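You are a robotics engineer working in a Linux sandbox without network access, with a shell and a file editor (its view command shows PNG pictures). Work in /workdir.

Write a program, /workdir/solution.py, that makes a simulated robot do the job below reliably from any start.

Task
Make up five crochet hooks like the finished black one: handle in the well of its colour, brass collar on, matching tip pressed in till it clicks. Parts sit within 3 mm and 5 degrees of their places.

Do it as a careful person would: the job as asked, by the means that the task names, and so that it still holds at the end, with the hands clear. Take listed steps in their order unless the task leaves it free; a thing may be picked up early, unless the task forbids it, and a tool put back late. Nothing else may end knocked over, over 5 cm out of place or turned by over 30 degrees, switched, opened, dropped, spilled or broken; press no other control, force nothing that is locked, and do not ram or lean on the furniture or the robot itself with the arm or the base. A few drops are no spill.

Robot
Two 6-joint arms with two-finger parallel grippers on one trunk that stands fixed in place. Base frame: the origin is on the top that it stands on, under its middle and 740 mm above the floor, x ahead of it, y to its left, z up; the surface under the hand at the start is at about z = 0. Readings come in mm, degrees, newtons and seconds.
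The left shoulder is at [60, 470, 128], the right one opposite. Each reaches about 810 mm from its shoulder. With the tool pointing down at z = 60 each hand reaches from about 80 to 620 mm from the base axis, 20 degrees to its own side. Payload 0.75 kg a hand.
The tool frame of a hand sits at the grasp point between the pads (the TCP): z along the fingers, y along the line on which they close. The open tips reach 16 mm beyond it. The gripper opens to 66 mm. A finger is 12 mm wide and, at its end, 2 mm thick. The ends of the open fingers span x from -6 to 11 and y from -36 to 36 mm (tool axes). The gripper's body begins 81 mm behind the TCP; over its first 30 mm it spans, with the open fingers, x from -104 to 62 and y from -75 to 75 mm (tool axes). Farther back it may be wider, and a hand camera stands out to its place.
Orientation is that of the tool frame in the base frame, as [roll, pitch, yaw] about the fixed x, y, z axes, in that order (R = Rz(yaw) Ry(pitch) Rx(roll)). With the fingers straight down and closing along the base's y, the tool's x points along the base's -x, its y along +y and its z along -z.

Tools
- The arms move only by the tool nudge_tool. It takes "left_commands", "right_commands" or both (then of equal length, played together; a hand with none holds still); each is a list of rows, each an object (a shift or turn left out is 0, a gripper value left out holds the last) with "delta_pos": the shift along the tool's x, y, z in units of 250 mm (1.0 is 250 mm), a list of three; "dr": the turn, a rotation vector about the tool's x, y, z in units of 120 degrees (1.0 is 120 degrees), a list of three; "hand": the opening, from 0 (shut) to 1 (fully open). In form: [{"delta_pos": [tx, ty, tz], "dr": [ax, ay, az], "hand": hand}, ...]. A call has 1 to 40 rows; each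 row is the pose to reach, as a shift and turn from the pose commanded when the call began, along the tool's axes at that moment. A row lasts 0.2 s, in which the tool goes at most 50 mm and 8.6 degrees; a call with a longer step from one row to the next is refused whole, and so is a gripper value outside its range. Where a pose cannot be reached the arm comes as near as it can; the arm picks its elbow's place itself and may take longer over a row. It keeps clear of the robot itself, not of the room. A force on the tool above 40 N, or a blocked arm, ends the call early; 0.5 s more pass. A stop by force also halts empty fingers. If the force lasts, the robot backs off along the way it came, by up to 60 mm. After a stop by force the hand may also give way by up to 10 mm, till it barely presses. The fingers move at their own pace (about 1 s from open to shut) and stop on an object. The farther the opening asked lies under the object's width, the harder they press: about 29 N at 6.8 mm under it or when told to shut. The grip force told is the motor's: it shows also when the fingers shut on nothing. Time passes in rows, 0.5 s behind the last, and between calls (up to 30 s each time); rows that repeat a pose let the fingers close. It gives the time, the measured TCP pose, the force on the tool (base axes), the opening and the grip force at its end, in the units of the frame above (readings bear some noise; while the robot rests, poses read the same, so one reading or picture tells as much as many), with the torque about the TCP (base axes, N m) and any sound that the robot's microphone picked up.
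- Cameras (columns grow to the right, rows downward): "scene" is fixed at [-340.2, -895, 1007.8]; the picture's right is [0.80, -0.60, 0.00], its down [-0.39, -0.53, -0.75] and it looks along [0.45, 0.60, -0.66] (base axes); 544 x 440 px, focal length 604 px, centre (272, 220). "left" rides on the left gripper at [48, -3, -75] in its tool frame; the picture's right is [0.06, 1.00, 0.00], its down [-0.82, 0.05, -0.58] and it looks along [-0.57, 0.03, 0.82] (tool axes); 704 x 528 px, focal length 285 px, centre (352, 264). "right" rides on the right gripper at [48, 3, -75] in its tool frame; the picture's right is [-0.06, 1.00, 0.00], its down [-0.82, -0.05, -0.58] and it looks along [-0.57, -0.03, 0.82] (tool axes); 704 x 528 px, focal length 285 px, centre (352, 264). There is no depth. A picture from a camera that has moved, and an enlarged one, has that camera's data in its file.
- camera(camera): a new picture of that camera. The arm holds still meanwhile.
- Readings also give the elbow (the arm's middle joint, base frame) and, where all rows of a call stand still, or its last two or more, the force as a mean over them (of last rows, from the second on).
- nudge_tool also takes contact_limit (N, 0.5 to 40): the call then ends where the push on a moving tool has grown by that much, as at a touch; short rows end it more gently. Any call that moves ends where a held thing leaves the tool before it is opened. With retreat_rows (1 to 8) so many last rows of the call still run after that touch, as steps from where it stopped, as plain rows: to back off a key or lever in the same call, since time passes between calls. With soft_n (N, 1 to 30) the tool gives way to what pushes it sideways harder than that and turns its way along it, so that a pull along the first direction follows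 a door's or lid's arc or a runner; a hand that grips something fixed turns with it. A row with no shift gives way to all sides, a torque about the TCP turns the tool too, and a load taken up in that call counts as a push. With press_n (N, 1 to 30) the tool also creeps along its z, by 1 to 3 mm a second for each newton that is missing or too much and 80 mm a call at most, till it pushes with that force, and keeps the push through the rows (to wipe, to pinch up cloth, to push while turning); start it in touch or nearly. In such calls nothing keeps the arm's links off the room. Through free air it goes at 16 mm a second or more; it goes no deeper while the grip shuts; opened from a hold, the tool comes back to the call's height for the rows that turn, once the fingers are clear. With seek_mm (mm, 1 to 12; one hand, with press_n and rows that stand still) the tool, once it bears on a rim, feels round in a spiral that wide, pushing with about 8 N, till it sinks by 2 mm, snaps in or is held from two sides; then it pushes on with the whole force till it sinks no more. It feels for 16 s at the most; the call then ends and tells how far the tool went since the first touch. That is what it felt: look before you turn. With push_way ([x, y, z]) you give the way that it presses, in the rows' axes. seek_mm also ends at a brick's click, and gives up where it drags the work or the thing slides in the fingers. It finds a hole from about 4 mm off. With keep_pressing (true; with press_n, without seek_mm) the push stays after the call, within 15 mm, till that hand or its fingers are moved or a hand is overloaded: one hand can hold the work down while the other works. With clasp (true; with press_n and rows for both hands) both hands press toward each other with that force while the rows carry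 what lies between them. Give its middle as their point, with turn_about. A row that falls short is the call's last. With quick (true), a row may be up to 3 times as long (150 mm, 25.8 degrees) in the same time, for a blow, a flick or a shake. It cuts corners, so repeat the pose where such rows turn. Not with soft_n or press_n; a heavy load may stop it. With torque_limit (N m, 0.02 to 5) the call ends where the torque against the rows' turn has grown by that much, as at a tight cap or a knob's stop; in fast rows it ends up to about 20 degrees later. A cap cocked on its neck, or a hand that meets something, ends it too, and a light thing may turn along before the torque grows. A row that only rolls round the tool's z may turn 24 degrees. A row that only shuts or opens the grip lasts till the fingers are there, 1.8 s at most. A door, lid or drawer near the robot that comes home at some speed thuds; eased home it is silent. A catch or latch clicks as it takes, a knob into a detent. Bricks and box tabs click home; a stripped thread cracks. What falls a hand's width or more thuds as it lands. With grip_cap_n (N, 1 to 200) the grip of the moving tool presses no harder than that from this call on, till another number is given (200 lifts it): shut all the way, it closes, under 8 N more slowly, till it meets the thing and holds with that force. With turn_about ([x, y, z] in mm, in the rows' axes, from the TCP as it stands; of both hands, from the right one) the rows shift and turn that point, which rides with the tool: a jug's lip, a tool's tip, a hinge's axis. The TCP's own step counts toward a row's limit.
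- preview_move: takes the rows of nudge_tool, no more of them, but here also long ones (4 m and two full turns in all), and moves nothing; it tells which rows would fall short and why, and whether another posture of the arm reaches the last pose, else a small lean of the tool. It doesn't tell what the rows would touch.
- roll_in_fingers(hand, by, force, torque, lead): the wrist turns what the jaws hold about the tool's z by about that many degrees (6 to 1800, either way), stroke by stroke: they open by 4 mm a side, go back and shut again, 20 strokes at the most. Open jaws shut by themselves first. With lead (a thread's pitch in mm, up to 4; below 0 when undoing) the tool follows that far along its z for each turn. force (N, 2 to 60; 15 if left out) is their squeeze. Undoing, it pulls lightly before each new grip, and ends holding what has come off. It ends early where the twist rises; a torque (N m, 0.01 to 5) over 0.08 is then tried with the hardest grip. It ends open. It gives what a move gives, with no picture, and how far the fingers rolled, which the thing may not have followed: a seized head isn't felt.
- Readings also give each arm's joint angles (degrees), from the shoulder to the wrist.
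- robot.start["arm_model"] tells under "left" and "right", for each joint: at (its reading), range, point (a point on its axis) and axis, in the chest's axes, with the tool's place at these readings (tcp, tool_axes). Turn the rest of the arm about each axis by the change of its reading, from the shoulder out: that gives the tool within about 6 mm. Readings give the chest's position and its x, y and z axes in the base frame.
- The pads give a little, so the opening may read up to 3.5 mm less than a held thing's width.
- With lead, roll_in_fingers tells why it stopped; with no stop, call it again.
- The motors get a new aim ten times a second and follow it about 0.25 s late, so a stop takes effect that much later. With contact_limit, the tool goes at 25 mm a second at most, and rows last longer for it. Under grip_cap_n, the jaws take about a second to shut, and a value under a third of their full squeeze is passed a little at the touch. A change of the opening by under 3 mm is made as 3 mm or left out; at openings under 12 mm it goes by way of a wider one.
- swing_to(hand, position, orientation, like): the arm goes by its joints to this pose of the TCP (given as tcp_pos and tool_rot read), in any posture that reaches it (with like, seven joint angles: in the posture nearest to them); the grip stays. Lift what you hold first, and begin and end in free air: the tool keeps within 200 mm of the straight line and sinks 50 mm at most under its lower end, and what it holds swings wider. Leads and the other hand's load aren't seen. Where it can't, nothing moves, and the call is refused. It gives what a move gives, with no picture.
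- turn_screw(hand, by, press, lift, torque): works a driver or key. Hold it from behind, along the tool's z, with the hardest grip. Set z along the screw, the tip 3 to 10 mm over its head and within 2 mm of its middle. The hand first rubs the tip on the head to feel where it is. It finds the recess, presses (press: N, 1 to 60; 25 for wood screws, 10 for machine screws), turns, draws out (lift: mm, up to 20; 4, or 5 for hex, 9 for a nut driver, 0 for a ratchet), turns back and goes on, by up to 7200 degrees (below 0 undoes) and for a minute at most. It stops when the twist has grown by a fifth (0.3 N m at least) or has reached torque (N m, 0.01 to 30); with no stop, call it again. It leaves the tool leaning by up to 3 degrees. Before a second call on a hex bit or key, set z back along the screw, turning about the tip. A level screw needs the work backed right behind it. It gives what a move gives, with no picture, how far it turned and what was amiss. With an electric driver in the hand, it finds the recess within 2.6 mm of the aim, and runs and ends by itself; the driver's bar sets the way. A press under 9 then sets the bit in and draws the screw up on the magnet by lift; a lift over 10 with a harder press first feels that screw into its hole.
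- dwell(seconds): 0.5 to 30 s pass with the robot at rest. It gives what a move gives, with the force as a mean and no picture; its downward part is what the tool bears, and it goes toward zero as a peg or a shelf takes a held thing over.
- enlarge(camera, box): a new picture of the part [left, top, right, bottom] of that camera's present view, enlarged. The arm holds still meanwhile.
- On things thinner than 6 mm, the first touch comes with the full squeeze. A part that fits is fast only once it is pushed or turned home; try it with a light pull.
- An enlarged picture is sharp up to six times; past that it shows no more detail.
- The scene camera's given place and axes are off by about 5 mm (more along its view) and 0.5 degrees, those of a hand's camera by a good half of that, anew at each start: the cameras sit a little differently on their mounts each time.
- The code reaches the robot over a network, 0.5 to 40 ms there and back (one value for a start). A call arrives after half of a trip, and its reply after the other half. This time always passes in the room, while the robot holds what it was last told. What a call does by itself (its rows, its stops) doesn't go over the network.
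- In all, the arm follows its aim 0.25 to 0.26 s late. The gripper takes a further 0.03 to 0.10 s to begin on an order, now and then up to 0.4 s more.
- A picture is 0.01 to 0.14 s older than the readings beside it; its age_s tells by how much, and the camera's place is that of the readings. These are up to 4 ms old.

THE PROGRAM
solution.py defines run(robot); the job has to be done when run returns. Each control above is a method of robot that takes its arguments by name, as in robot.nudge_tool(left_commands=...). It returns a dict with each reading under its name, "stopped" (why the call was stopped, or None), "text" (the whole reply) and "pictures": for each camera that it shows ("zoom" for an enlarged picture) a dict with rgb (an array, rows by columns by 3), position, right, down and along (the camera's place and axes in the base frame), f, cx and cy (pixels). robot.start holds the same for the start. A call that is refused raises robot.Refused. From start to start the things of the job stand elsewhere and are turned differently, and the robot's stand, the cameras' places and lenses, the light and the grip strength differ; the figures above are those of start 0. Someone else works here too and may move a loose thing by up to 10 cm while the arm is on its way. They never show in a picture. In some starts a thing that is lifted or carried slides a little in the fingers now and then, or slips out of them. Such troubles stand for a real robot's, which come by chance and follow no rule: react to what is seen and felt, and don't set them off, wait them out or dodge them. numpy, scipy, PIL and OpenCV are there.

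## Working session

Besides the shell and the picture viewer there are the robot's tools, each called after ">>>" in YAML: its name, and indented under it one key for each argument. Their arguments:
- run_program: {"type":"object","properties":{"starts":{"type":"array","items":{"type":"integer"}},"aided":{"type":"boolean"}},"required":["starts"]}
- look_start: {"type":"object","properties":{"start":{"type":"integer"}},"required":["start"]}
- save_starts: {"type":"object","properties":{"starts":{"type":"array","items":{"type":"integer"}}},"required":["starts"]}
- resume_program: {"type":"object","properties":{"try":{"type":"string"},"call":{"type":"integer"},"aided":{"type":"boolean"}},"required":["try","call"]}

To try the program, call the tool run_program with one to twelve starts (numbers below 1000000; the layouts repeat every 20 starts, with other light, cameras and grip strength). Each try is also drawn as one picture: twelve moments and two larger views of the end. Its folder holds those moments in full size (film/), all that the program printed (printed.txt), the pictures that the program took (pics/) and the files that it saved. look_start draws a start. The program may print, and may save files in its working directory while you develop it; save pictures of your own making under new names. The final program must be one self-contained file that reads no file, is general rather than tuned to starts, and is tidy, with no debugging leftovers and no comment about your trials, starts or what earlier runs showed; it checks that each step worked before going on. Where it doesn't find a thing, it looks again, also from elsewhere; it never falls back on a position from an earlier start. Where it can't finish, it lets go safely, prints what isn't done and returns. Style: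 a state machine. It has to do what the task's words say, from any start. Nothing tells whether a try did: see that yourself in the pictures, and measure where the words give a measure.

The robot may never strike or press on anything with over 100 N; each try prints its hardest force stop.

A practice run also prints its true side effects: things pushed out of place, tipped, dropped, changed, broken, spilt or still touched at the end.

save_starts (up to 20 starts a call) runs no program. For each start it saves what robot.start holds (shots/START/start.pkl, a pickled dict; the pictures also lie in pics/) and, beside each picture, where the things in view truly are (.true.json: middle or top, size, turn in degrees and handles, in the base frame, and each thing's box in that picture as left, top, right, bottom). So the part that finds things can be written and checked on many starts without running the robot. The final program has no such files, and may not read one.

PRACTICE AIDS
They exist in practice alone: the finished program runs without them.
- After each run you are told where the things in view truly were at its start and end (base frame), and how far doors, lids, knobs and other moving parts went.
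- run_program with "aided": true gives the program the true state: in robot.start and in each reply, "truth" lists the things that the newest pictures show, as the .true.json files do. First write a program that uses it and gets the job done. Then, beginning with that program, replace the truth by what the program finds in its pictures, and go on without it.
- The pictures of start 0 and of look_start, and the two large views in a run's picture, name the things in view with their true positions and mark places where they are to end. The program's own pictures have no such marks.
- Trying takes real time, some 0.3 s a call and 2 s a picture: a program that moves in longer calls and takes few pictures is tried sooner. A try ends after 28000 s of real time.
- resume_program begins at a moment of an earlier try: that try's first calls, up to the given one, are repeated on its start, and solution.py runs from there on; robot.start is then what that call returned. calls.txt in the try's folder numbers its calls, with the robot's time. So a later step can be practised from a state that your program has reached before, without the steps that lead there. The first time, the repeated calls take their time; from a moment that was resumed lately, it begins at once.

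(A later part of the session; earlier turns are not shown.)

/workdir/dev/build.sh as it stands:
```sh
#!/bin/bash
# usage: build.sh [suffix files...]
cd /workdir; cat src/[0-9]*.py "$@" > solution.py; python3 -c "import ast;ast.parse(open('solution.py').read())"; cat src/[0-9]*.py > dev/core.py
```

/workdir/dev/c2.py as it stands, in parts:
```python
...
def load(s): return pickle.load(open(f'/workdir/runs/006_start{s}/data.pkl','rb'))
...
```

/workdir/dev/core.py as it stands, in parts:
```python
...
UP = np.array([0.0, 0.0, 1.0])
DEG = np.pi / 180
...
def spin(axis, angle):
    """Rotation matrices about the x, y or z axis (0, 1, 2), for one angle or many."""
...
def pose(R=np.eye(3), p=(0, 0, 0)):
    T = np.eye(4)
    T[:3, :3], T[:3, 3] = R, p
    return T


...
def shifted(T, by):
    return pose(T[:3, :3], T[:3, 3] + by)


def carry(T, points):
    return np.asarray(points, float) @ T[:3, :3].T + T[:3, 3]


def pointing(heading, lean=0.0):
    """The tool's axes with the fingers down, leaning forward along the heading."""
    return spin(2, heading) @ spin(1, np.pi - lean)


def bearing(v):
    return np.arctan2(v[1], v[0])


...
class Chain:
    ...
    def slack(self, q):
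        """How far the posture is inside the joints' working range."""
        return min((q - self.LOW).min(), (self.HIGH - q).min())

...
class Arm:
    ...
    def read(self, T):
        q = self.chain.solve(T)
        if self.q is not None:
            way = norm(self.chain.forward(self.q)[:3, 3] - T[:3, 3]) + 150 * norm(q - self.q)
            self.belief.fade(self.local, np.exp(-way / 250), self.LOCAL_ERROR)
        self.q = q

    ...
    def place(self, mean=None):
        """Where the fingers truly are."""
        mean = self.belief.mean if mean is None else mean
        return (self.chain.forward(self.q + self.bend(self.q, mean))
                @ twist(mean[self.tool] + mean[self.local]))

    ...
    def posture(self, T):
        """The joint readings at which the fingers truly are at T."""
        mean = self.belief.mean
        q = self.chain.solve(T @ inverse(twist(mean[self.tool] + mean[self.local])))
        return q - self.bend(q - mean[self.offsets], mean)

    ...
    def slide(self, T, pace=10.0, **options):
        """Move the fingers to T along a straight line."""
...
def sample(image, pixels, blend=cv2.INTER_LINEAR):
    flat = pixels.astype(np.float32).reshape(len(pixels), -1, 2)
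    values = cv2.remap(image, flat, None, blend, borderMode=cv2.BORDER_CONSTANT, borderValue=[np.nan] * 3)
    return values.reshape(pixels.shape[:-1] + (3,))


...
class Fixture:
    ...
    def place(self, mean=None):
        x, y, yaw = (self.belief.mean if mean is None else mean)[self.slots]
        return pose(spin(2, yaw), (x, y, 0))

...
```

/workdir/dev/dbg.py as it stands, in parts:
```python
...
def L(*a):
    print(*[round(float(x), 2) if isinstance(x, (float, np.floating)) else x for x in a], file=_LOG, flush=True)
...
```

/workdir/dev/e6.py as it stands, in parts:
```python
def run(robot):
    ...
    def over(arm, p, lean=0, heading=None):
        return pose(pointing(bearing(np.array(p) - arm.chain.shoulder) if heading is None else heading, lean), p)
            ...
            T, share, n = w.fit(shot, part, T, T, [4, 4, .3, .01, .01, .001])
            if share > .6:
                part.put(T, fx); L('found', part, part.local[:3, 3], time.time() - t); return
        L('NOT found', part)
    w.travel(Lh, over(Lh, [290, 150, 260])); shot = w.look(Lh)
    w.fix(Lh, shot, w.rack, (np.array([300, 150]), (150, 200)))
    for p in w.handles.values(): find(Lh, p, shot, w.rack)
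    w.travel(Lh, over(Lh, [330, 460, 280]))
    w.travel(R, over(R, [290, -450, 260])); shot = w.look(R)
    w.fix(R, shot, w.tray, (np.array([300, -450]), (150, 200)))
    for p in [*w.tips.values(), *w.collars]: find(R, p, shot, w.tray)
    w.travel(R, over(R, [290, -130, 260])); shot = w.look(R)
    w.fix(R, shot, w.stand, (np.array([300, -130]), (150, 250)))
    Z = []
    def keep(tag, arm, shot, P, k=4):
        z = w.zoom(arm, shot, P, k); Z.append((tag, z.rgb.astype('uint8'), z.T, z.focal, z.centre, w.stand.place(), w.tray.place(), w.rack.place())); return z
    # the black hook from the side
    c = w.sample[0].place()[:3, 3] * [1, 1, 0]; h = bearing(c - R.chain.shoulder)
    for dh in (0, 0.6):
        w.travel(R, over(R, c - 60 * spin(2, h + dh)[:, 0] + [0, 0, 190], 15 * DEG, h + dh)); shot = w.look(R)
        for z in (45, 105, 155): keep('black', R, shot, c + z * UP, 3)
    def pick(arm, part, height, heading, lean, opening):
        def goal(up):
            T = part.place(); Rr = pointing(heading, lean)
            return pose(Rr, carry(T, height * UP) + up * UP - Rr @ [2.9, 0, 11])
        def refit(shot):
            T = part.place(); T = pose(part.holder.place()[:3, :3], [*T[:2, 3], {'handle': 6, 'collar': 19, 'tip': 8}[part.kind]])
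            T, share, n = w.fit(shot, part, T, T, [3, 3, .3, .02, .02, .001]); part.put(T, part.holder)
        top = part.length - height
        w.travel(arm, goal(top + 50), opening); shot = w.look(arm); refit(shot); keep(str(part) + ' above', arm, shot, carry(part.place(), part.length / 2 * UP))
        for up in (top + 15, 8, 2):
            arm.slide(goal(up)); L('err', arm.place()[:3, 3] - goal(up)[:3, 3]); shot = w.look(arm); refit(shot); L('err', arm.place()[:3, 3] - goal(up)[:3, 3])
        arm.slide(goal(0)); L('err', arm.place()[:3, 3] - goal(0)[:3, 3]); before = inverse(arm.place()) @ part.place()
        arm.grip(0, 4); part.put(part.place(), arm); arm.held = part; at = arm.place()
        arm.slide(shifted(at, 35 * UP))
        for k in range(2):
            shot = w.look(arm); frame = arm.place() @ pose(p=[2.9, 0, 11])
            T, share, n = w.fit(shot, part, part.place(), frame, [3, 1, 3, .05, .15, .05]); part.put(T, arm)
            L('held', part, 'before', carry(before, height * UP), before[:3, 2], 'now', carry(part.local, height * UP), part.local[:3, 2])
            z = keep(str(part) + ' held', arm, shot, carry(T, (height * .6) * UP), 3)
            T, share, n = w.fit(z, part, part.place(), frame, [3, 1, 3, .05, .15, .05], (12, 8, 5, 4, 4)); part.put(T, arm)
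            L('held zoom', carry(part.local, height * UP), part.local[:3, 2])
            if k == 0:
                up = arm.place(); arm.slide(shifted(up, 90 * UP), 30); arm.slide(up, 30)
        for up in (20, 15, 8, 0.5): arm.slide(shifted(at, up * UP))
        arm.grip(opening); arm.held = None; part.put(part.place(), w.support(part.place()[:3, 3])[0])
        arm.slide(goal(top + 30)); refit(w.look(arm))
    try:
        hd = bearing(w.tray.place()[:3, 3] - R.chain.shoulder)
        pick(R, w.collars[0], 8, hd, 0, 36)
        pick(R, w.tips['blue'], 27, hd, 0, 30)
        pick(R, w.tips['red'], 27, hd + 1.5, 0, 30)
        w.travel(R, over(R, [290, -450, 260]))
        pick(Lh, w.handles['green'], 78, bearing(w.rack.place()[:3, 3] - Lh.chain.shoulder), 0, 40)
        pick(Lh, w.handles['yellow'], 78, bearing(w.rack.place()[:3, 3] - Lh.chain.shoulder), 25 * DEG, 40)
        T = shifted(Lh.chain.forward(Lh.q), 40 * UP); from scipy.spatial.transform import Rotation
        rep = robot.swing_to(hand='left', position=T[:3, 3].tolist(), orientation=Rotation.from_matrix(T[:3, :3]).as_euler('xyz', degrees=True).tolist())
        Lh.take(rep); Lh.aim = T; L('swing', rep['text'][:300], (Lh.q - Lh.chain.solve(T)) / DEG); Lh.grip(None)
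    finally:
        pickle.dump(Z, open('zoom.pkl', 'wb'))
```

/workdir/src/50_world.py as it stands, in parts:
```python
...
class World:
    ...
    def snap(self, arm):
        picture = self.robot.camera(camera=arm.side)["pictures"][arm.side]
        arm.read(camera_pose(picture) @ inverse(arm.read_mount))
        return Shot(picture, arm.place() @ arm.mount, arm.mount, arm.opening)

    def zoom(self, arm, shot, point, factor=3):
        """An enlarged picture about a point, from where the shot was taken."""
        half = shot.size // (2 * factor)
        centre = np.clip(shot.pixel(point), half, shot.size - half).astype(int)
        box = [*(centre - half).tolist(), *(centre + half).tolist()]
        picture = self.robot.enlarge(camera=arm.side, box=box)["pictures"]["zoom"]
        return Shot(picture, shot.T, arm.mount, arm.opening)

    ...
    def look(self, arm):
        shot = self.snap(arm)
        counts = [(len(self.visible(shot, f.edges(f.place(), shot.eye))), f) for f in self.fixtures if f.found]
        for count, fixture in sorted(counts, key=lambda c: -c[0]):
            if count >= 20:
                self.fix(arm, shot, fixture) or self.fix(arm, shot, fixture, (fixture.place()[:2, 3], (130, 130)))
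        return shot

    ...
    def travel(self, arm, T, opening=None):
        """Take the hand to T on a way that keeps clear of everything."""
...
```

```bash
cd /workdir/runs/008_start1; cut -c1-190 log.txt | grep -v travel | sed -n '1,100p'
```

```text
mount 0.98
mount 1.0
    mv l t 4.3 n 18 at [288.5 149.5 261.5] lag [-0.34 -0.19  0.42  0.68  0.35 -0.26] F [-7.1  9.6 -6.2] w 66.0 0.0   
   fix left handle board True 1.0 0.73 [289.5 174.5   1.4]
   fit v001.jpg red handle share 1.0 47 bias -0.04 [ 1.99  1.08 -0.02] [ 0.09 -0.39 -0.  ]
found red handle [ 29.83 -44.25   5.98] 0.43
   fit v001.jpg yellow handle share 0.72 46 bias -0.07 [ 1.08 -0.52 -0.01] [-0.11 -0.19 -0.  ]
found yellow handle [-60.3   44.96   5.99] 0.29
   fit v001.jpg green handle share 0.87 46 bias -0.15 [ 1.37  0.3  -0.06] [-0.21 -0.27  0.  ]
found green handle [-30.22 -44.91   5.94] 0.27
   fit v001.jpg blue handle share 0.17 36 bias 0.33 [-0.63  0.6  -0.  ] [-0.05  0.05  0.  ]
   fit v001.jpg blue handle share 0.38 47 bias -0.29 [-2.23 -3.24 -0.04] [-0.09  0.28 -0.  ]
   fit v001.jpg blue handle share 0.12 33 bias -0.67 [-3.04  0.08 -0.  ] [-0.05 -0.09  0.  ]
   fit v001.jpg blue handle share 0.41 46 bias -0.11 [1.7  0.71 0.02] [ 0.37 -0.42  0.  ]
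NOT found blue handle
   fit v001.jpg purple handle share 0.87 46 bias -0.01 [ 0.3  -0.11 -0.04] [ 0.1  -0.27 -0.  ]
found purple handle [-0.18 45.5   5.96] 0.21
    mv l t 9.7 n 18 at [328.42 459.38 280.03] lag [-0.47  0.85 -0.28  0.09 -0.16 -0.11] F [10.1 -0.7  5.7] w 66.0 0.0   
    mv r t 12.6 n 12 at [ 291.  -450.1  259.5] lag [-0.43  1.02 -0.54  0.43  0.27 -0.07] F [8.7 2.4 7.2] w 66.0 0.0   
   fix right tip board True 1.0 1.24 [ 270.5  -410.     -1.54]
   fit v002.jpg red tip share 1.0 14 bias -0.24 [-1.47  0.57 -0.02] [ 0.01  0.11 -0.  ]
found red tip [35.12 65.43  7.98] 0.35
   fit v002.jpg yellow tip share 1.0 10 bias -0.45 [ 0.26 -0.34 -0.03] [-0.01 -0.   -0.  ]
found yellow tip [ 0.6  10.16  7.97] 0.29
   fit v002.jpg green tip share 1.0 10 bias -0.12 [-0.59  0.78 -0.01] [-0. -0. -0.]
found green tip [70.26 10.52  7.99] 0.11
   fit v002.jpg blue tip share 1.0 14 bias -0.32 [-2.46  0.77 -0.03] [-0.04 -0.04 -0.  ]
found blue tip [-69.69  10.42   7.97] 0.17
   fit v002.jpg purple tip share 1.0 14 bias -0.3 [-0.88  1.42 -0.02] [-0.02 -0.04  0.  ]
found purple tip [-34.85  65.54   7.98] 0.12
   fit v002.jpg brass collar share 1.0 24 bias -0.14 [-1.11 -0.42 -0.05] [-0.06  0.14  0.  ]
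found brass collar [ 96.21 -54.56  18.95] 0.15
   fit v002.jpg brass collar share 1.0 26 bias -0.3 [ 0.45 -0.6  -0.09] [-0.12 -0.03  0.  ]
found brass collar [ 48.24 -54.65  18.91] 0.11
   fit v002.jpg brass collar share 1.0 22 bias -0.13 [ 0.71 -0.87 -0.04] [-0.2  -0.14 -0.  ]
found brass collar [  0.48 -54.89  18.96] 0.11
   fit v002.jpg brass collar share 0.91 22 bias -0.22 [ 0.73 -0.95 -0.04] [-0.2  -0.17  0.  ]
found brass collar [-47.52 -54.94  18.96] 0.11
   fit v002.jpg brass collar share 0.95 21 bias -0.14 [ 0.64 -0.95 -0.03] [-0.   -0.19  0.  ]
found brass collar [-95.64 -54.9   18.97] 0.11
    mv r t 18.6 n 19 at [ 289.76 -131.46  263.  ] lag [-0.22 -0.14  0.07 -0.16  0.26 -0.13] F [ -8.8 -13.   -9.7] w 66.0 0.1   
   fix right stand True 0.99 0.16 [ 316.5  -135.5     0.35]
    mv r t 22.4 n 10 at [ 385.08 -127.7   193.01] lag [ 0.04 -0.21 -0.69 -0.09  0.61  0.21] F [0.3 2.2 5.7] w 66.0 0.1   
   fix right stand False 0.9 2.26 [ 316.98 -135.75    0.36]
    mv r t 25.4 n 11 at [ 415.44 -142.92  192.3 ] lag [ 0.07 -0.38  0.61 -0.17 -0.31  0.1 ] F [-12.9  -9.1  -6.7] w 66.0 0.1   
   fix right stand False 0.99 1.3 [ 316.85 -131.81    0.39]
    mv r t 31.0 n 22 at [ 237.95 -511.82   90.65] lag [-0.2   0.69 -0.24  0.77  0.16 -0.73] F [10.5 -1.   1.8] w 36.0 0.1   
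   fix right tip board False 0.97 1.4 [ 283.71 -414.19   -1.51]
   fit v003.jpg brass collar share 0.71 35 bias -0.26 [ 0.49 -1.28 -0.07] [ 0.56 -0.07 -0.  ]
    mv r t 33.5 n 9 at [ 238.01 -514.2    57.51] lag [-0.05 -0.39 -0.29  0.77  0.17 -0.45] F [0.2 0.5 6.4] w 36.0 0.1   
err [0.35 1.04 0.58]
   fix right tip board False 1.0 0.38 [ 284.12 -415.7    -1.5 ]
   fit v004.jpg brass collar share 0.6 35 bias -0.3 [ 0.06  0.03 -0.12] [0.65 0.21 0.  ]
err [0.37 1.12 0.87]
    mv r t 35.1 n 5 at [ 237.74 -515.17   45.86] lag [ 0.05 -0.41 -0.25  0.72  0.17 -0.27] F [ 1.1 -2.5  7.2] w 36.0 0.1   
err [-0.09  0.38 -0.02]
   fix right tip board False 0.96 0.75 [ 284.3  -415.94   -1.5 ]
   fit v005.jpg brass collar share 0.63 35 bias -0.4 [ 0.05  0.23 -0.06] [ 1.91 -0.21 -0.  ]
err [-0.01  0.38  0.22]
    mv r t 36.5 n 4 at [ 238.29 -514.34   39.72] lag [ 0.09 -0.44 -0.18  0.79  0.01 -0.39] F [1.5 0.5 7.5] w 36.0 0.2   
err [ 0.36  1.36 -0.22]
   fix right tip board False 0.96 0.96 [ 284.42 -416.14   -1.5 ]
   fit v006.jpg brass collar share 0.46 35 bias -0.67 [-0.15  0.03 -0.06] [ 1.56  0.09 -0.  ]
err [-0.02  1.26  0.08]
    mv r t 37.9 n 4 at [ 238.35 -515.75   38.69] lag [ 0.08 -0.48 -0.36  0.92  0.3  -0.64] F [ 0.5 -1.   6.9] w 36.0 0.2   
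err [ 0.26 -0.11  0.75]
    mv r t 39.6 n 4 at [ 238.27 -515.62   38.4 ] lag [ 0.2  -0.48 -0.28  0.81  0.18 -0.45] F [0.9 0.5 9. ] w 16.5 33.4   
    mv r t 42.0 n 9 at [ 236.58 -516.2    71.27] lag [-0.02  0.93  0.45  0.69 -0.02 -0.54] F [ 1.1 -1.2 -9.5] w 16.5 33.1   
   fix right tip board False 0.95 1.05 [ 284.55 -416.22   -1.5 ]
   fit v007.jpg brass collar share 0.7 30 bias -0.05 [-0.89 -0.05  0.77] [ 0.14 -7.26  0.01]
held brass collar before [ 3.13  0.17 11.75] [ 0.03  0.   -1.  ] now [ 2.13 -0.01 12.24] [ 0.15  0.   -0.99]
   fit v008.jpg brass collar share 0.72 29 bias 0.01 [ 0.57 -0.03 -1.32] [ 0.41 -0.43  0.07]
held zoom [ 2.68 -0.05 10.92] [ 0.16  0.01 -0.99]
    mv r t 44.7 n 10 at [ 235.69 -517.41  160.16] lag [-0.35  0.53  0.78  0.56 -0.34 -0.52] F [ 2.   0.4 -8.2] w 16.5 32.3   
    mv r t 47.0 n 9 at [ 237.73 -516.44   73.08] lag [-0.22 -0.56 -0.26  0.64  0.1  -0.55] F [ 1.4 -1.8  6.5] w 16.5 33.5   
   fix right tip board False 1.0 0.06 [ 284.77 -416.34   -1.5 ]
   fit v009.jpg brass collar share 0.7 30 bias -0.1 [-0.61  0.07  1.42] [-0.06  0.41 -0.01]
held brass collar before [ 3.13  0.17 11.75] [ 0.03  0.   -1.  ] now [ 2.08  0.02 12.35] [ 0.15  0.01 -0.99]
   fit v010.jpg brass collar share 0.69 29 bias 0.06 [ 0.52 -0.16 -1.26] [-0.71 -0.19 -0.1 ]
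held zoom [ 2.59 -0.12 11.09] [ 0.16 -0.   -0.99]
    mv r t 48.7 n 5 at [ 238.39 -515.22   58.83] lag [-0.07 -0.44 -0.33  0.58  0.31 -0.66] F [ 0.4 -2.1  6.7] w 16.5 33.0   
    mv r t 50.0 n 4 at [ 238.81 -515.29   54.21] lag [ 0.2  -0.49 -0.44  0.66  0.4  -0.53] F [ 0.1 -0.9  6.4] w 16.5 33.1   
    mv r t 51.3 n 4 at [ 237.52 -515.88   45.66] lag [-0.05 -0.52 -0.16  1.01  0.12 -0.53] F [ 1.1 -0.1  6.1] w 16.5 33.5   
    mv r t 52.6 n 4 at [ 238.78 -515.49   38.82] lag [-0.18 -0.51 -0.22  1.03  0.02 -0.86] F [ 1.  -0.8  7.7] w 16.5 32.6   
    mv r t 53.9 n 3 at [ 237.88 -515.4    37.8 ] lag [-0.27 -0.42 -0.04  1.09 -0.12 -0.98] F [ 1.8 -1.2  5.4] w 35.5 0.0   
    mv r t 56.2 n 9 at [ 238.18 -515.89   70.42] lag [-0.13  0.69  0.79  0.79 -0.65 -0.79] F [ 0.8 -1.5 -9.9] w 35.5 0.0   
   fix right tip board False 1.0 0.54 [ 284.77 -416.32   -1.5 ]
   fit v011.jpg brass collar share 0.63 35 bias -0.52 [ 0.74 -0.79 -0.14] [ 0.93  0.32 -0.  ]
    mv r t 60.9 n 20 at [ 294.5 -347.3  146.4] lag [-0.21 -0.64  0.7   0.15 -0.01 -0.34] F [-8.  -5.2 -2.5] w 30.6 0.2   
   fix right stand False 0.95 2.26 [ 317.81 -130.77    0.39]
   fix right tip board False 1.0 1.06 [ 283.42 -416.31   -1.5 ]
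   fit v012.jpg blue tip share 1.0 9 bias -0.19 [-0.24  0.07 -0.05] [-0.02 -0.01 -0.  ]
    mv r t 63.5 n 9 at [ 292.25 -346.86  111.43] lag [-0.17 -0.44 -0.45  0.03  0.35 -0.39] F [2.4 0.5 5.6] w 30.6 0.0   
err [ 1.23 -1.7   1.48]
   fit v013.jpg blue tip share 1.0 10 bias -0.17 [-0.03 -0.15 -0.07] [-0.03 -0.   -0.  ]
err [ 1.43 -1.55  1.55]
    mv r t 66.3 n 11 at [ 291.87 -345.31   55.48] lag [-0.05 -0.69 -0.42 -0.12  0.22  0.1 ] F [2.  1.1 6. ] w 30.6 0.0   
err [ 1.   -0.16  1.55]
   fit v014.jpg blue tip share 1.0 14 bias -0.06 [ 0.12 -0.05 -0.03] [-0.39 -0.11  0.  ]
err [ 0.55 -0.1   1.69]
```

```bash
cd /workdir/runs/008_start1; grep -E "^held|swing" log.txt | cut -c1-400; grep -E "^held|swing" ../008_start2/log.txt | cut -c1-400; grep -E " w (1[0-9]|[0-9])\.[0-9] " log.txt | awk '{print $(NF-2),$(NF-1),$NF}' | uniq | head -40 | tr '\n' ';'; python3 - <<'E'
import pickle,cv2,numpy as np
Z=pickle.load(open('zoom.pkl','rb')); print([ (i,z[0]) for i,z in enumerate(Z)])
ims=[cv2.resize(Z[i][1][:,:,::-1],None,fx=.66,fy=.66,interpolation=cv2.INTER_AREA) for i in (3,4,5,6,7,9,10,13,16)]
cv2.imwrite('/tmp/a.png',np.vstack([np.hstack(ims[i:i+3]) for i in (0,3,6)]))
E
```

```text
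held brass collar before [ 3.13  0.17 11.75] [ 0.03  0.   -1.  ] now [ 2.13 -0.01 12.24] [ 0.15  0.   -0.99]
held zoom [ 2.68 -0.05 10.92] [ 0.16  0.01 -0.99]
held brass collar before [ 3.13  0.17 11.75] [ 0.03  0.   -1.  ] now [ 2.08  0.02 12.35] [ 0.15  0.01 -0.99]
held zoom [ 2.59 -0.12 11.09] [ 0.16 -0.   -0.99]
held blue tip before [ 2.98  0.04 11.1 ] [-0.01 -0.   -1.  ] now [ 3.07 -0.05 11.66] [ 0.04  0.01 -1.  ]
held zoom [ 2.62  0.07 11.49] [-0.    0.01 -1.  ]
held blue tip before [ 2.98  0.04 11.1 ] [-0.01 -0.   -1.  ] now [ 2.63  0.09 12.51] [ 0.03  0.01 -1.  ]
held zoom [ 2.25  0.18 11.89] [-0.02  0.02 -1.  ]
held red tip before [ 3.05  1.79 11.33] [ 0.01 -0.01 -1.  ] now [ 2.35  0.31 12.38] [ 0.08  0.04 -1.  ]
held zoom [ 2.04  0.65 11.28] [ 0.02  0.04 -1.  ]
held red tip before [ 3.05  1.79 11.33] [ 0.01 -0.01 -1.  ] now [ 2.11  0.34 11.99] [ 0.05  0.03 -1.  ]
held zoom [ 1.9  0.6 11.5] [ 0.01  0.04 -1.  ]
held green handle before [ 3.32 -1.01 11.34] [ 0.02  0.   -1.  ] now [-0.6   0.15 15.37] [ 0.02  0.   -1.  ]
held zoom [ 1.36  0.11 13.62] [-0. -0. -1.]
held green handle before [ 3.32 -1.01 11.34] [ 0.02  0.   -1.  ] now [ 0.95  0.17 14.74] [-0.02 -0.01 -1.  ]
held zoom [ 0.8   0.13 14.57] [-0.01 -0.   -1.  ]
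held yellow handle before [ 2.92 -0.51 10.97] [-0.41 -0.01 -0.91] now [ 1.24  0.04 10.47] [-0.42 -0.   -0.91]
held zoom [0.97 0.01 7.17] [-0.42 -0.   -0.91]
held yellow handle before [ 2.92 -0.51 10.97] [-0.41 -0.01 -0.91] now [ 1.86 -0.07  9.38] [-0.41 -0.   -0.91]
held zoom [ 0.99 -0.01  7.12] [-0.42 -0.   -0.91]
swing time: 188.7
held brass collar before [ 2.73 -0.05 10.33] [ 0.01 -0.01 -1.  ] now [ 3.16 -0.12  9.36] [ 0.17  0.   -0.99]
held zoom [ 3.15 -0.1   9.34] [ 0.16  0.01 -0.99]
held brass collar before [ 2.73 -0.05 10.33] [ 0.01 -0.01 -1.  ] now [ 3.08 -0.13  9.53] [ 0.17  0.01 -0.99]
held zoom [ 3.04 -0.13  9.46] [ 0.16  0.01 -0.99]
held blue tip before [ 2.78  0.65 10.75] [ 0. -0. -1.] now [ 4.42  0.14 11.66] [ 0.06  0.01 -1.  ]
held zoom [ 3.89  0.08 11.15] [ 0.01  0.01 -1.  ]
held blue tip before [ 2.78  0.65 10.75] [ 0. -0. -1.] now [ 4.35  0.12 11.81] [ 0.06  0.01 -1.  ]
held zoom [ 3.88  0.08 11.05] [ 0.01  0.01 -1.  ]
held red tip before [ 2.83 -0.63 10.66] [ 0.01 -0.   -1.  ] now [ 3.82 -0.41 12.53] [ 0.09 -0.02 -1.  ]
held zoom [ 3.32 -0.48 11.47] [ 0.02 -0.03 -1.  ]
held red tip before [ 2.83 -0.63 10.66] [ 0.01 -0.   -1.  ] now [ 4.   -0.4  12.99] [ 0.12 -0.01 -0.99]
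held zoom [ 3.25 -0.5  12.53] [ 0.04 -0.02 -1.  ]
held green handle before [ 3.89 -0.77 12.79] [ 0.03  0.01 -1.  ] now [ 1.97  0.23 17.03] [-0.06 -0.01 -1.  ]
held zoom [ 1.47 -0.03 16.72] [-0.01 -0.   -1.  ]
held green handle before [ 3.89 -0.77 12.79] [ 0.03  0.01 -1.  ] now [ 1.9   0.23 17.09] [-0.05 -0.   -1.  ]
held zoom [ 0.83 -0.08 17.64] [-0.02 -0.   -1.  ]
held yellow handle before [ 3.25 -0.15 11.27] [-0.41 -0.01 -0.91] now [ 1.92  0.24 14.99] [-0.44  0.01 -0.9 ]
held zoom [ 2.13  0.29 10.06] [-0.44  0.02 -0.9 ]
held yellow handle before [ 3.25 -0.15 11.27] [-0.41 -0.01 -0.91] now [ 1.92  0.23 14.57] [-0.44  0.01 -0.9 ]
held zoom [ 2.21  0.28 10.  ] [-0.43  0.02 -0.9 ]
swing time: 193.2
w 16.5 33.4;w 16.5 33.1;w 16.5 32.3;w 16.5 33.5;w 16.5 33.0;w 16.5 33.1;w 16.5 33.5;w 16.5 32.6;w 7.7 32.7;w 7.7 32.8;w 7.7 32.9;w 7.7 33.3;w 7.7 33.4;w 7.7 33.1;w 7.7 32.7;w 7.7 32.8;w 5.7 33.8;w 5.7 33.1;w 5.7 33.0;w 5.7 32.6;w 5.7 32.9;w 5.7 33.2;w 5.7 32.5;w 16.5 32.8;w 16.5 33.0;w 16.5 33.6;w 16.5 32.5;w 16.5 33.1;w 16.5 33.0;w 16.5 33.1;w 16.5 33.0;w 16.5 32.7;w 16.5 33.0;w 16.5 32.7;w 16.5 32.8;w 16.5 33.0;w 16.5 32.8;w 16.5 32.6;w 16.5 33.0;[(0, 'black'), (1, 'black'), (2, 'black'), (3, 'black'), (4, 'black'), (5, 'black'), (6, 'brass collar above'), (7, 'brass collar held'), (8, 'brass collar held'), (9, 'blue tip above'), (10, 'blue tip held'), (11, 'blue tip held'), (12, 'red tip above'), (13, 'red tip held'), (14, 'red tip held'), (15, 'green handle above'), (16, 'green handle held'), (17, 'green handle held'), (18, 'yellow handle above'), (19, 'yellow handle held'), (20, 'yellow handle held')]
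```

View /tmp/a.png

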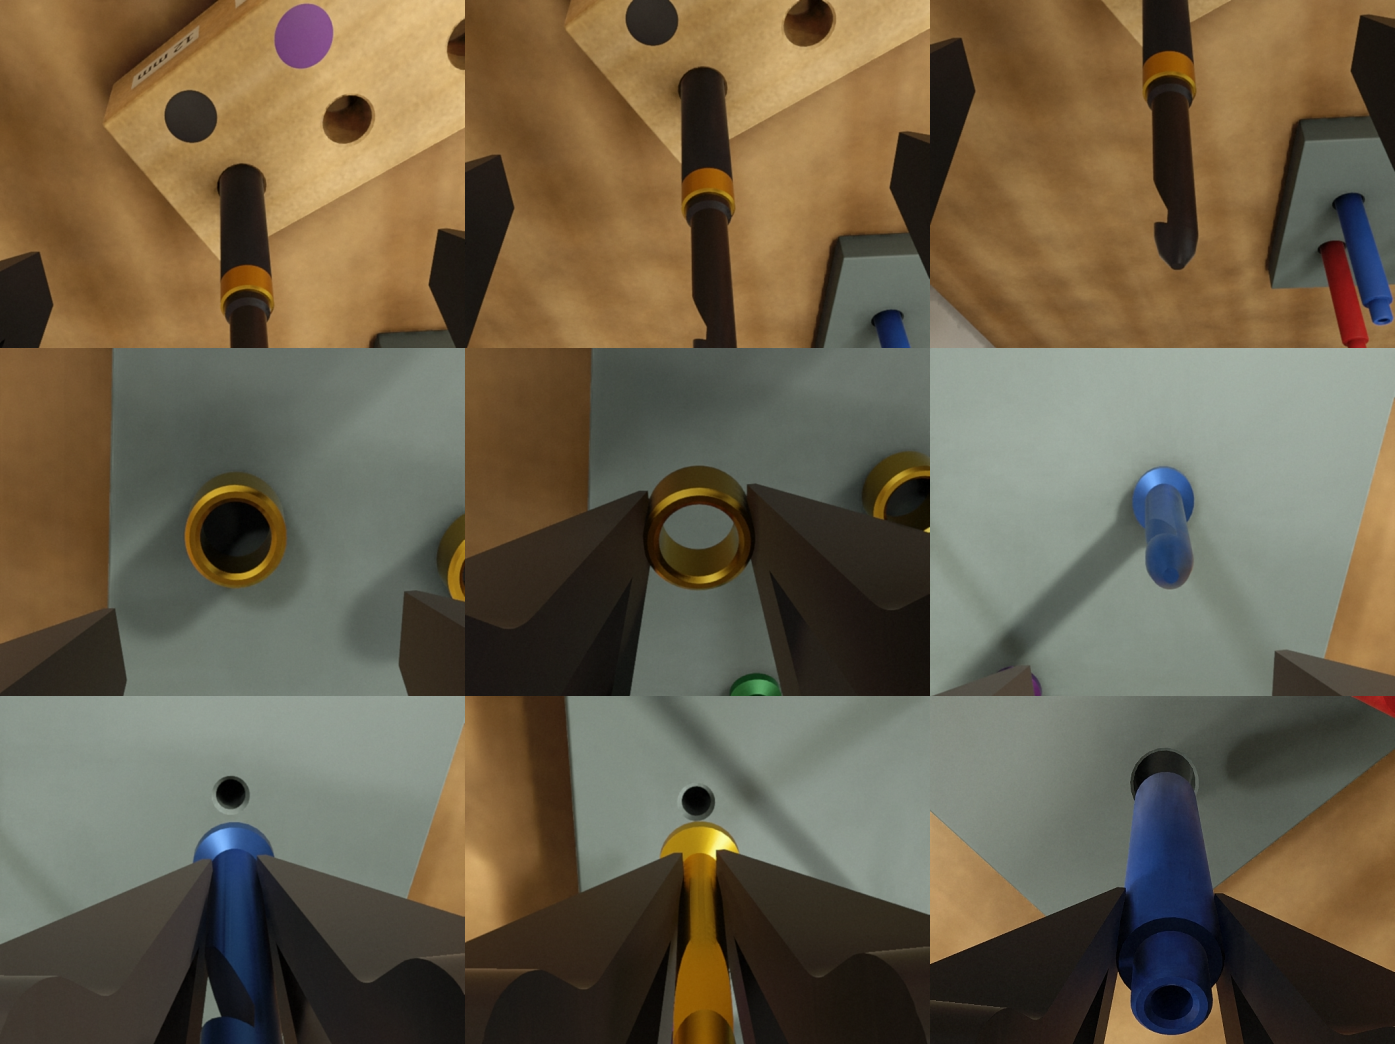

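```bash
cd /workdir; grep -A22 "^swing" runs/008_start1/log.txt | tail -3 | cut -c1-250;  python3 - <<'E'
s=open('/workdir/dev/e6.py').read()
a=s.index("    # the black hook from the side"); b=s.index("    def pick(")
s=s[:a]+"""    c = w.sample[0].place()[:3, 3] * [1, 1, 0]
    def side(arm, P, tag, dist=120, dh=0, k=3):
        h = bearing(P - arm.chain.shoulder) + dh; Rr = pointing(h, 52 * DEG)
        w.travel(arm, pose(Rr, P - dist * spin(2, h)[:, 0] - Rr @ arm.mount[:3, 3])); shot = w.snap(arm); keep(tag, arm, shot, P, k)
    side(R, c + 110 * UP, 'black', 150, 0, 4); side(R, c + 150 * UP, 'black', 150, 0.5, 4)
"""+s[b:]
a=s.index("        for k in range(2):"); b=s.index("        for up in (20, 15")
s=s[:a]+"""        up = arm.place(); other = w.arms[arm is Lh]
        w.travel(arm, over(arm, [300, 0, 290]))
        side(other, carry(part.place(), {'handle': 20, 'collar': 6, 'tip': 20}[part.kind] * UP), str(part), 170, 0, 4)
        if part.kind == 'handle': side(other, carry(part.place(), 85 * UP), str(part), 170, 0, 4)
        w.travel(other, over(other, [330, other.chain.shoulder[1], 280]))
        w.travel(arm, shifted(up, 40 * UP)); w.look(arm); arm.slide(up); w.look(arm)
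"""+s[b:]
a=s.index("        pick(R, w.tips['red']"); b=s.index("    finally")
s=s[:a]+"""        w.travel(R, over(R, [290, -450, 260]))
        pick(Lh, w.handles['green'], 78, bearing(w.rack.place()[:3, 3] - Lh.chain.shoulder), 0, 40)
        w.travel(Lh, over(Lh, [330, 460, 280]))
        side(R, w.tips['purple'].place()[:3, 3] + 110 * UP, 'tips', 150, 0, 1)
"""+s[b:]
open('/workdir/dev/e7.py','w').write(s)
E
dev/build.sh dev/dbg.py dev/e7.py
```

```text
left_elbow: [68.9, 448.0, 432.9]
rig [ 0.02  1.82  0.87 -0.04 -0.33  0.08]
    mv l t 189.8 n 3 at [222.98 117.31 173.14] lag [-0.04  1.73  0.7   0.07 -0.15  0.08] F [ 0.9 -3.8 -6.4] w 40.6 0.2   
```

>>> run_program:
  starts: [1]

```text
start 1: the program crashed; ended at 18 s after 7 calls; force stops 0; side effects: none; picture: runs/009_start1/film.png
truly, at the start (base frame, mm): hook stand middle [309.0, -131.0, 20.0], turned 23.0 degrees; hook handle middle [329.0, 197.0, 57.0], turned -98.0 degrees; brass collar middle [213.0, -324.0, 25.0], turned -85.0 degrees; hook handle middle [244.0, 239.0, 57.0], turned -98.0 degrees; brass collar middle [217.0, -371.0, 25.0], turned -85.0 degrees; hook handle middle [228.0, 120.0, 57.0], turned -98.0 degrees; brass collar middle [221.0, -419.0, 25.0], turned -85.0 degrees; hook handle middle [321.0, 137.0, 57.0], turned -98.0 degrees; brass collar middle [225.0, -467.0, 25.0], turned -85.0 degrees; hook handle middle [236.0, 179.0, 57.0], turned -98.0 degrees; brass collar middle [228.0, -515.0, 25.0], turned -85.0 degrees; hook tip middle [285.0, -414.0, 46.0], turned -85.0 degrees; hook tip middle [343.0, -445.0, 46.0], turned -85.0 degrees; hook tip middle [291.0, -484.0, 46.0], turned -85.0 degrees; hook tip middle [280.0, -344.0, 46.0], turned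 -85.0 degrees; hook tip middle [337.0, -375.0, 46.0], turned -85.0 degrees
truly, at the end (base frame, mm): hook stand middle [309.0, -131.0, 20.0], turned 23.0 degrees; hook handle middle [329.0, 197.0, 57.0], turned -98.0 degrees; brass collar middle [213.0, -324.0, 25.0], turned -85.0 degrees; hook handle middle [244.0, 239.0, 57.0], turned -98.0 degrees; brass collar middle [217.0, -371.0, 25.0], turned -85.0 degrees; hook handle middle [228.0, 120.0, 57.0], turned -98.0 degrees; brass collar middle [221.0, -419.0, 25.0], turned -85.0 degrees; hook handle middle [321.0, 137.0, 57.0], turned -98.0 degrees; brass collar middle [225.0, -467.0, 25.0], turned -85.0 degrees; hook handle middle [236.0, 179.0, 57.0], turned -98.0 degrees; brass collar middle [228.0, -515.0, 25.0], turned -85.0 degrees; hook tip middle [285.0, -414.0, 46.0], turned -85.0 degrees; hook tip middle [343.0, -445.0, 46.0], turned -85.0 degrees; hook tip middle [291.0, -484.0, 46.0], turned -85.0 degrees; hook tip middle [280.0, -344.0, 46.0], turned -85.0 degrees; hook tip middle [337.0, -375.0, 46.0], turned -85.0 degrees
Traceback (most recent call last):
  File "solution.py", line 915, in run
    side(R, c + 110 * UP, 'black', 150, 0, 4); side(R, c + 150 * UP, 'black', 150, 0.5, 4)
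    ~~~~^^^^^^^^^^^^^^^^^^^^^^^^^^^^^^^^^^^^^
  File "solution.py", line 914, in side
    w.travel(arm, pose(Rr, P - dist * spin(2, h)[:, 0] - Rr @ arm.mount[:3, 3])); shot = w.snap(arm); keep(tag, arm, shot, P, k)
    ~~~~~~~~^^^^^^^^^^^^^^^^^^^^^^^^^^^^^^^^^^^^^^^^^^^^^^^^^^^^^^^^^^^^^^^^^^^^
  File "solution.py", line 807, in travel
    raise Trouble("out of reach")
<run_path>.Trouble: out of reach
```

```bash
cd /workdir; python3 - <<'E'
s=open('/workdir/dev/e7.py').read()
a=s.index("        h = bearing(P - arm.chain.shoulder) + dh; Rr"); b=s.index("    side(R, c + 110")
s=s[:a]+"""        h = bearing(P - arm.chain.shoulder) + dh
        for lean in (52, 45, 38, 30, 22, 15):
            Rr = pointing(h, lean * DEG); T = pose(Rr, P - dist * pointing(h, (lean + 38) * DEG)[:, 2] - Rr @ arm.mount[:3, 3])
            if arm.chain.slack(arm.posture(T)) > 0: break
        L('side', tag, lean)
        w.travel(arm, T); shot = w.snap(arm); keep(tag, arm, shot, P, k)
"""+s[b:]
s=s.replace("    side(R, c + 110 * UP, 'black', 150, 0, 4); side(R, c + 150 * UP, 'black', 150, 0.5, 4)\n","    side(R, c + 110 * UP, 'black', 170, 0, 4); side(R, c + 150 * UP, 'black', 170, 0.5, 4)\n").replace("        side(R, w.tips['purple'].place()[:3, 3] + 110 * UP, 'tips', 150, 0, 1)\n","        w.travel(R, over(R, [230, -430, 130], 15 * DEG)); shot = w.look(R); keep('tips', R, shot, w.tray.place()[:3, 3] + [35, 0, 50], 2)\n")
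open('/workdir/dev/e7.py','w').write(s)
E
dev/build.sh dev/dbg.py dev/e7.py
```

```text
(no output)
```

>>> run_program:
  starts: [1]

```text
start 1: the program crashed; ended at 44 s after 26 calls; force stops 0; side effects: hook collar is still touched; picture: runs/010_start1/film.png
truly, at the start (base frame, mm): hook stand middle [309.0, -131.0, 20.0], turned 23.0 degrees; hook handle middle [329.0, 197.0, 57.0], turned -98.0 degrees; brass collar middle [213.0, -324.0, 25.0], turned -85.0 degrees; hook handle middle [244.0, 239.0, 57.0], turned -98.0 degrees; brass collar middle [217.0, -371.0, 25.0], turned -85.0 degrees; hook handle middle [228.0, 120.0, 57.0], turned -98.0 degrees; brass collar middle [221.0, -419.0, 25.0], turned -85.0 degrees; hook handle middle [321.0, 137.0, 57.0], turned -98.0 degrees; brass collar middle [225.0, -467.0, 25.0], turned -85.0 degrees; hook handle middle [236.0, 179.0, 57.0], turned -98.0 degrees; brass collar middle [228.0, -515.0, 25.0], turned -85.0 degrees; hook tip middle [285.0, -414.0, 46.0], turned -85.0 degrees; hook tip middle [343.0, -445.0, 46.0], turned -85.0 degrees; hook tip middle [291.0, -484.0, 46.0], turned -85.0 degrees; hook tip middle [280.0, -344.0, 46.0], turned -85.0 degrees; hook tip middle [337.0, -375.0, 46.0], turned -85.0 degrees
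truly, at the end (base frame, mm): hook stand middle [309.0, -131.0, 20.0], turned 23.0 degrees; hook handle middle [329.0, 197.0, 57.0], turned -98.0 degrees; brass collar middle [213.0, -324.0, 25.0], turned -85.0 degrees; hook handle middle [244.0, 239.0, 57.0], turned -98.0 degrees; brass collar middle [217.0, -371.0, 25.0], turned -85.0 degrees; hook handle middle [228.0, 120.0, 57.0], turned -98.0 degrees; brass collar middle [221.0, -419.0, 25.0], turned -85.0 degrees; hook handle middle [321.0, 137.0, 57.0], turned -98.0 degrees; brass collar middle [222.0, -467.0, 57.0], turned -86.0 degrees; hook handle middle [236.0, 179.0, 57.0], turned -98.0 degrees; brass collar middle [228.0, -515.0, 25.0], turned -85.0 degrees; hook tip middle [343.0, -445.0, 46.0], turned -85.0 degrees; hook tip middle [291.0, -484.0, 46.0], turned -85.0 degrees; hook tip board middle [276.0, -415.0, 10.0], turned -85.0 degrees; handle board middle [280.0, 173.0, 10.0], turned -98.0 degrees; finished crochet hook middle [414.0, -73.0, 95.0], turned 23.0 degrees
Traceback (most recent call last):
  File "solution.py", line 945, in run
    pick(R, w.collars[0], 8, hd, 0, 36)
    ~~~~^^^^^^^^^^^^^^^^^^^^^^^^^^^^^^^
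  File "solution.py", line 935, in pick
    w.travel(arm, over(arm, [300, 0, 290]))
    ~~~~~~~~^^^^^^^^^^^^^^^^^^^^^^^^^^^^^^^
  File "solution.py", line 807, in travel
    raise Trouble("out of reach")
<run_path>.Trouble: out of reach
```

```bash
cd /workdir; sed -i 's/over(arm, \[300, 0, 290\]))/over(arm, [270, 0, 235], 12 * DEG))/' dev/e7.py; dev/build.sh dev/dbg.py dev/e7.py
```

```text
(no output)
```

>>> run_program:
  starts: [1]

```text
start 1: the program ran to its end; ended at 193 s after 113 calls; force stops 0; side effects: none; picture: runs/011_start1/film.png
truly, at the start (base frame, mm): hook stand middle [309.0, -131.0, 20.0], turned 23.0 degrees; hook handle middle [329.0, 197.0, 57.0], turned -98.0 degrees; brass collar middle [213.0, -324.0, 25.0], turned -85.0 degrees; hook handle middle [244.0, 239.0, 57.0], turned -98.0 degrees; brass collar middle [217.0, -371.0, 25.0], turned -85.0 degrees; hook handle middle [228.0, 120.0, 57.0], turned -98.0 degrees; brass collar middle [221.0, -419.0, 25.0], turned -85.0 degrees; hook handle middle [321.0, 137.0, 57.0], turned -98.0 degrees; brass collar middle [225.0, -467.0, 25.0], turned -85.0 degrees; hook handle middle [236.0, 179.0, 57.0], turned -98.0 degrees; brass collar middle [228.0, -515.0, 25.0], turned -85.0 degrees; hook tip middle [285.0, -414.0, 46.0], turned -85.0 degrees; hook tip middle [343.0, -445.0, 46.0], turned -85.0 degrees; hook tip middle [291.0, -484.0, 46.0], turned -85.0 degrees; hook tip middle [280.0, -344.0, 46.0], turned -85.0 degrees; hook tip middle [337.0, -375.0, 46.0], turned -85.0 degrees
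truly, at the end (base frame, mm): hook stand middle [309.0, -131.0, 20.0], turned 23.0 degrees; hook handle middle [329.0, 197.0, 57.0], turned -98.0 degrees; brass collar middle [213.0, -324.0, 25.0], turned -85.0 degrees; hook handle middle [244.0, 239.0, 57.0], turned -98.0 degrees; brass collar middle [217.0, -371.0, 25.0], turned -85.0 degrees; hook handle middle [227.0, 120.0, 57.0], turned -98.0 degrees; brass collar middle [221.0, -419.0, 25.0], turned -85.0 degrees; hook handle middle [320.0, 137.0, 57.0], turned -99.0 degrees; brass collar middle [224.0, -467.0, 25.0], turned -87.0 degrees; hook handle middle [236.0, 179.0, 57.0], turned -98.0 degrees; brass collar middle [228.0, -515.0, 25.0], turned -85.0 degrees; hook tip middle [286.0, -414.0, 46.0], turned -85.0 degrees; hook tip middle [343.0, -445.0, 46.0], turned -85.0 degrees; hook tip middle [291.0, -484.0, 46.0], turned -85.0 degrees; hook tip middle [280.0, -344.0, 46.0], turned -85.0 degrees; hook tip middle [338.0, -375.0, 46.0], turned -85.0 degrees
```

```bash
cd /workdir/runs/011_start1; grep ^side log.txt; python3 - <<'E'
import pickle,cv2,numpy as np
Z=pickle.load(open('zoom.pkl','rb')); print([ (i,z[0],round(z[3])) for i,z in enumerate(Z)])
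ims=[Z[i][1][:,120:584,::-1] for i in (0,3,5,7,8)]+[cv2.resize(Z[9][1][:,:,::-1],(464,528))]
cv2.imwrite('/tmp/a.png',np.vstack([np.hstack(ims[i:i+3]) for i in (0,3)]))
E
```

```text
side black 38
side black 52
side brass collar 52
side blue tip 52
side green handle 45
side green handle 52
[(0, 'black', 1141), (1, 'black', 1141), (2, 'brass collar above', 1141), (3, 'brass collar', 1141), (4, 'blue tip above', 1141), (5, 'blue tip', 1141), (6, 'green handle above', 1141), (7, 'green handle', 1141), (8, 'green handle', 1141), (9, 'tips', 571)]
```

View /tmp/a.png

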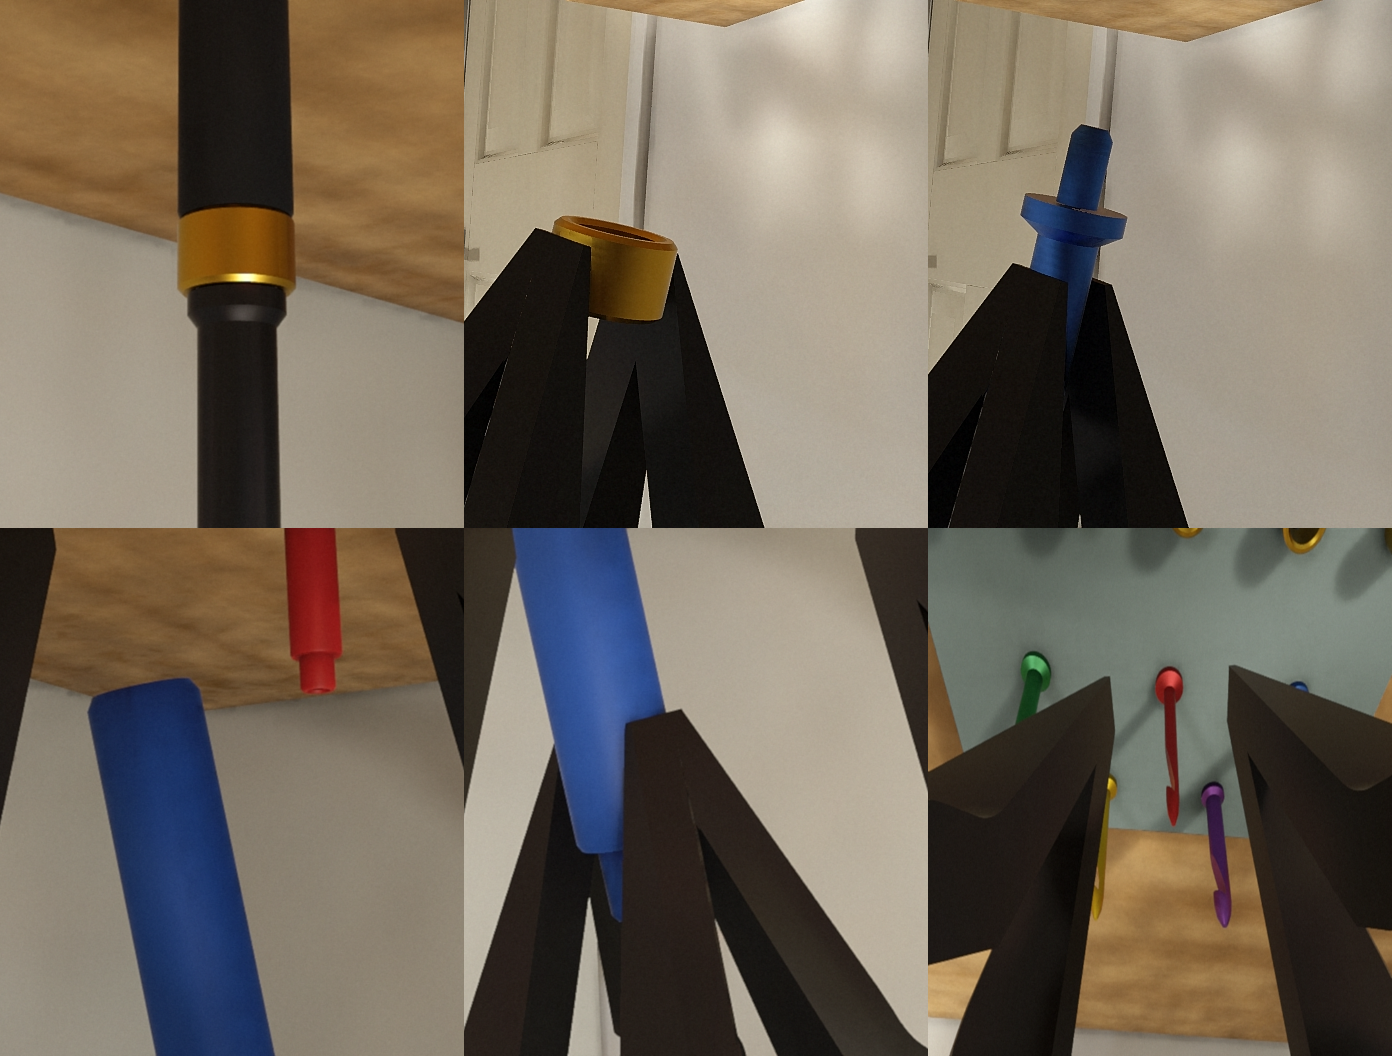

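```bash
cd /workdir/runs/008_start1; python3 - <<'E'
import pickle,cv2,numpy as np
Z=pickle.load(open('zoom.pkl','rb')); Z2=pickle.load(open('../008_start2/zoom.pkl','rb'))
def crop(im,x,y,h=75): 
    im=(255*(im/255.)**0.7).astype('uint8'); return cv2.resize(im[y-h:y+h,x-h:x+h,::-1],(450,450),interpolation=cv2.INTER_CUBIC)
ims=[crop(Z[16][1],366,452),crop(Z[16][1],355,125),crop(Z[3][1],528,178),crop(Z[7][1],354,273,100),cv2.resize(Z2[18][1][:,88:616,::-1],(450,450)),cv2.resize(Z2[20][1][:,88:616,::-1],(450,450))]
cv2.imwrite('/tmp/a.png',np.vstack([np.hstack(ims[i:i+3]) for i in (0,3)]))
E
```

```text
(no output)
```

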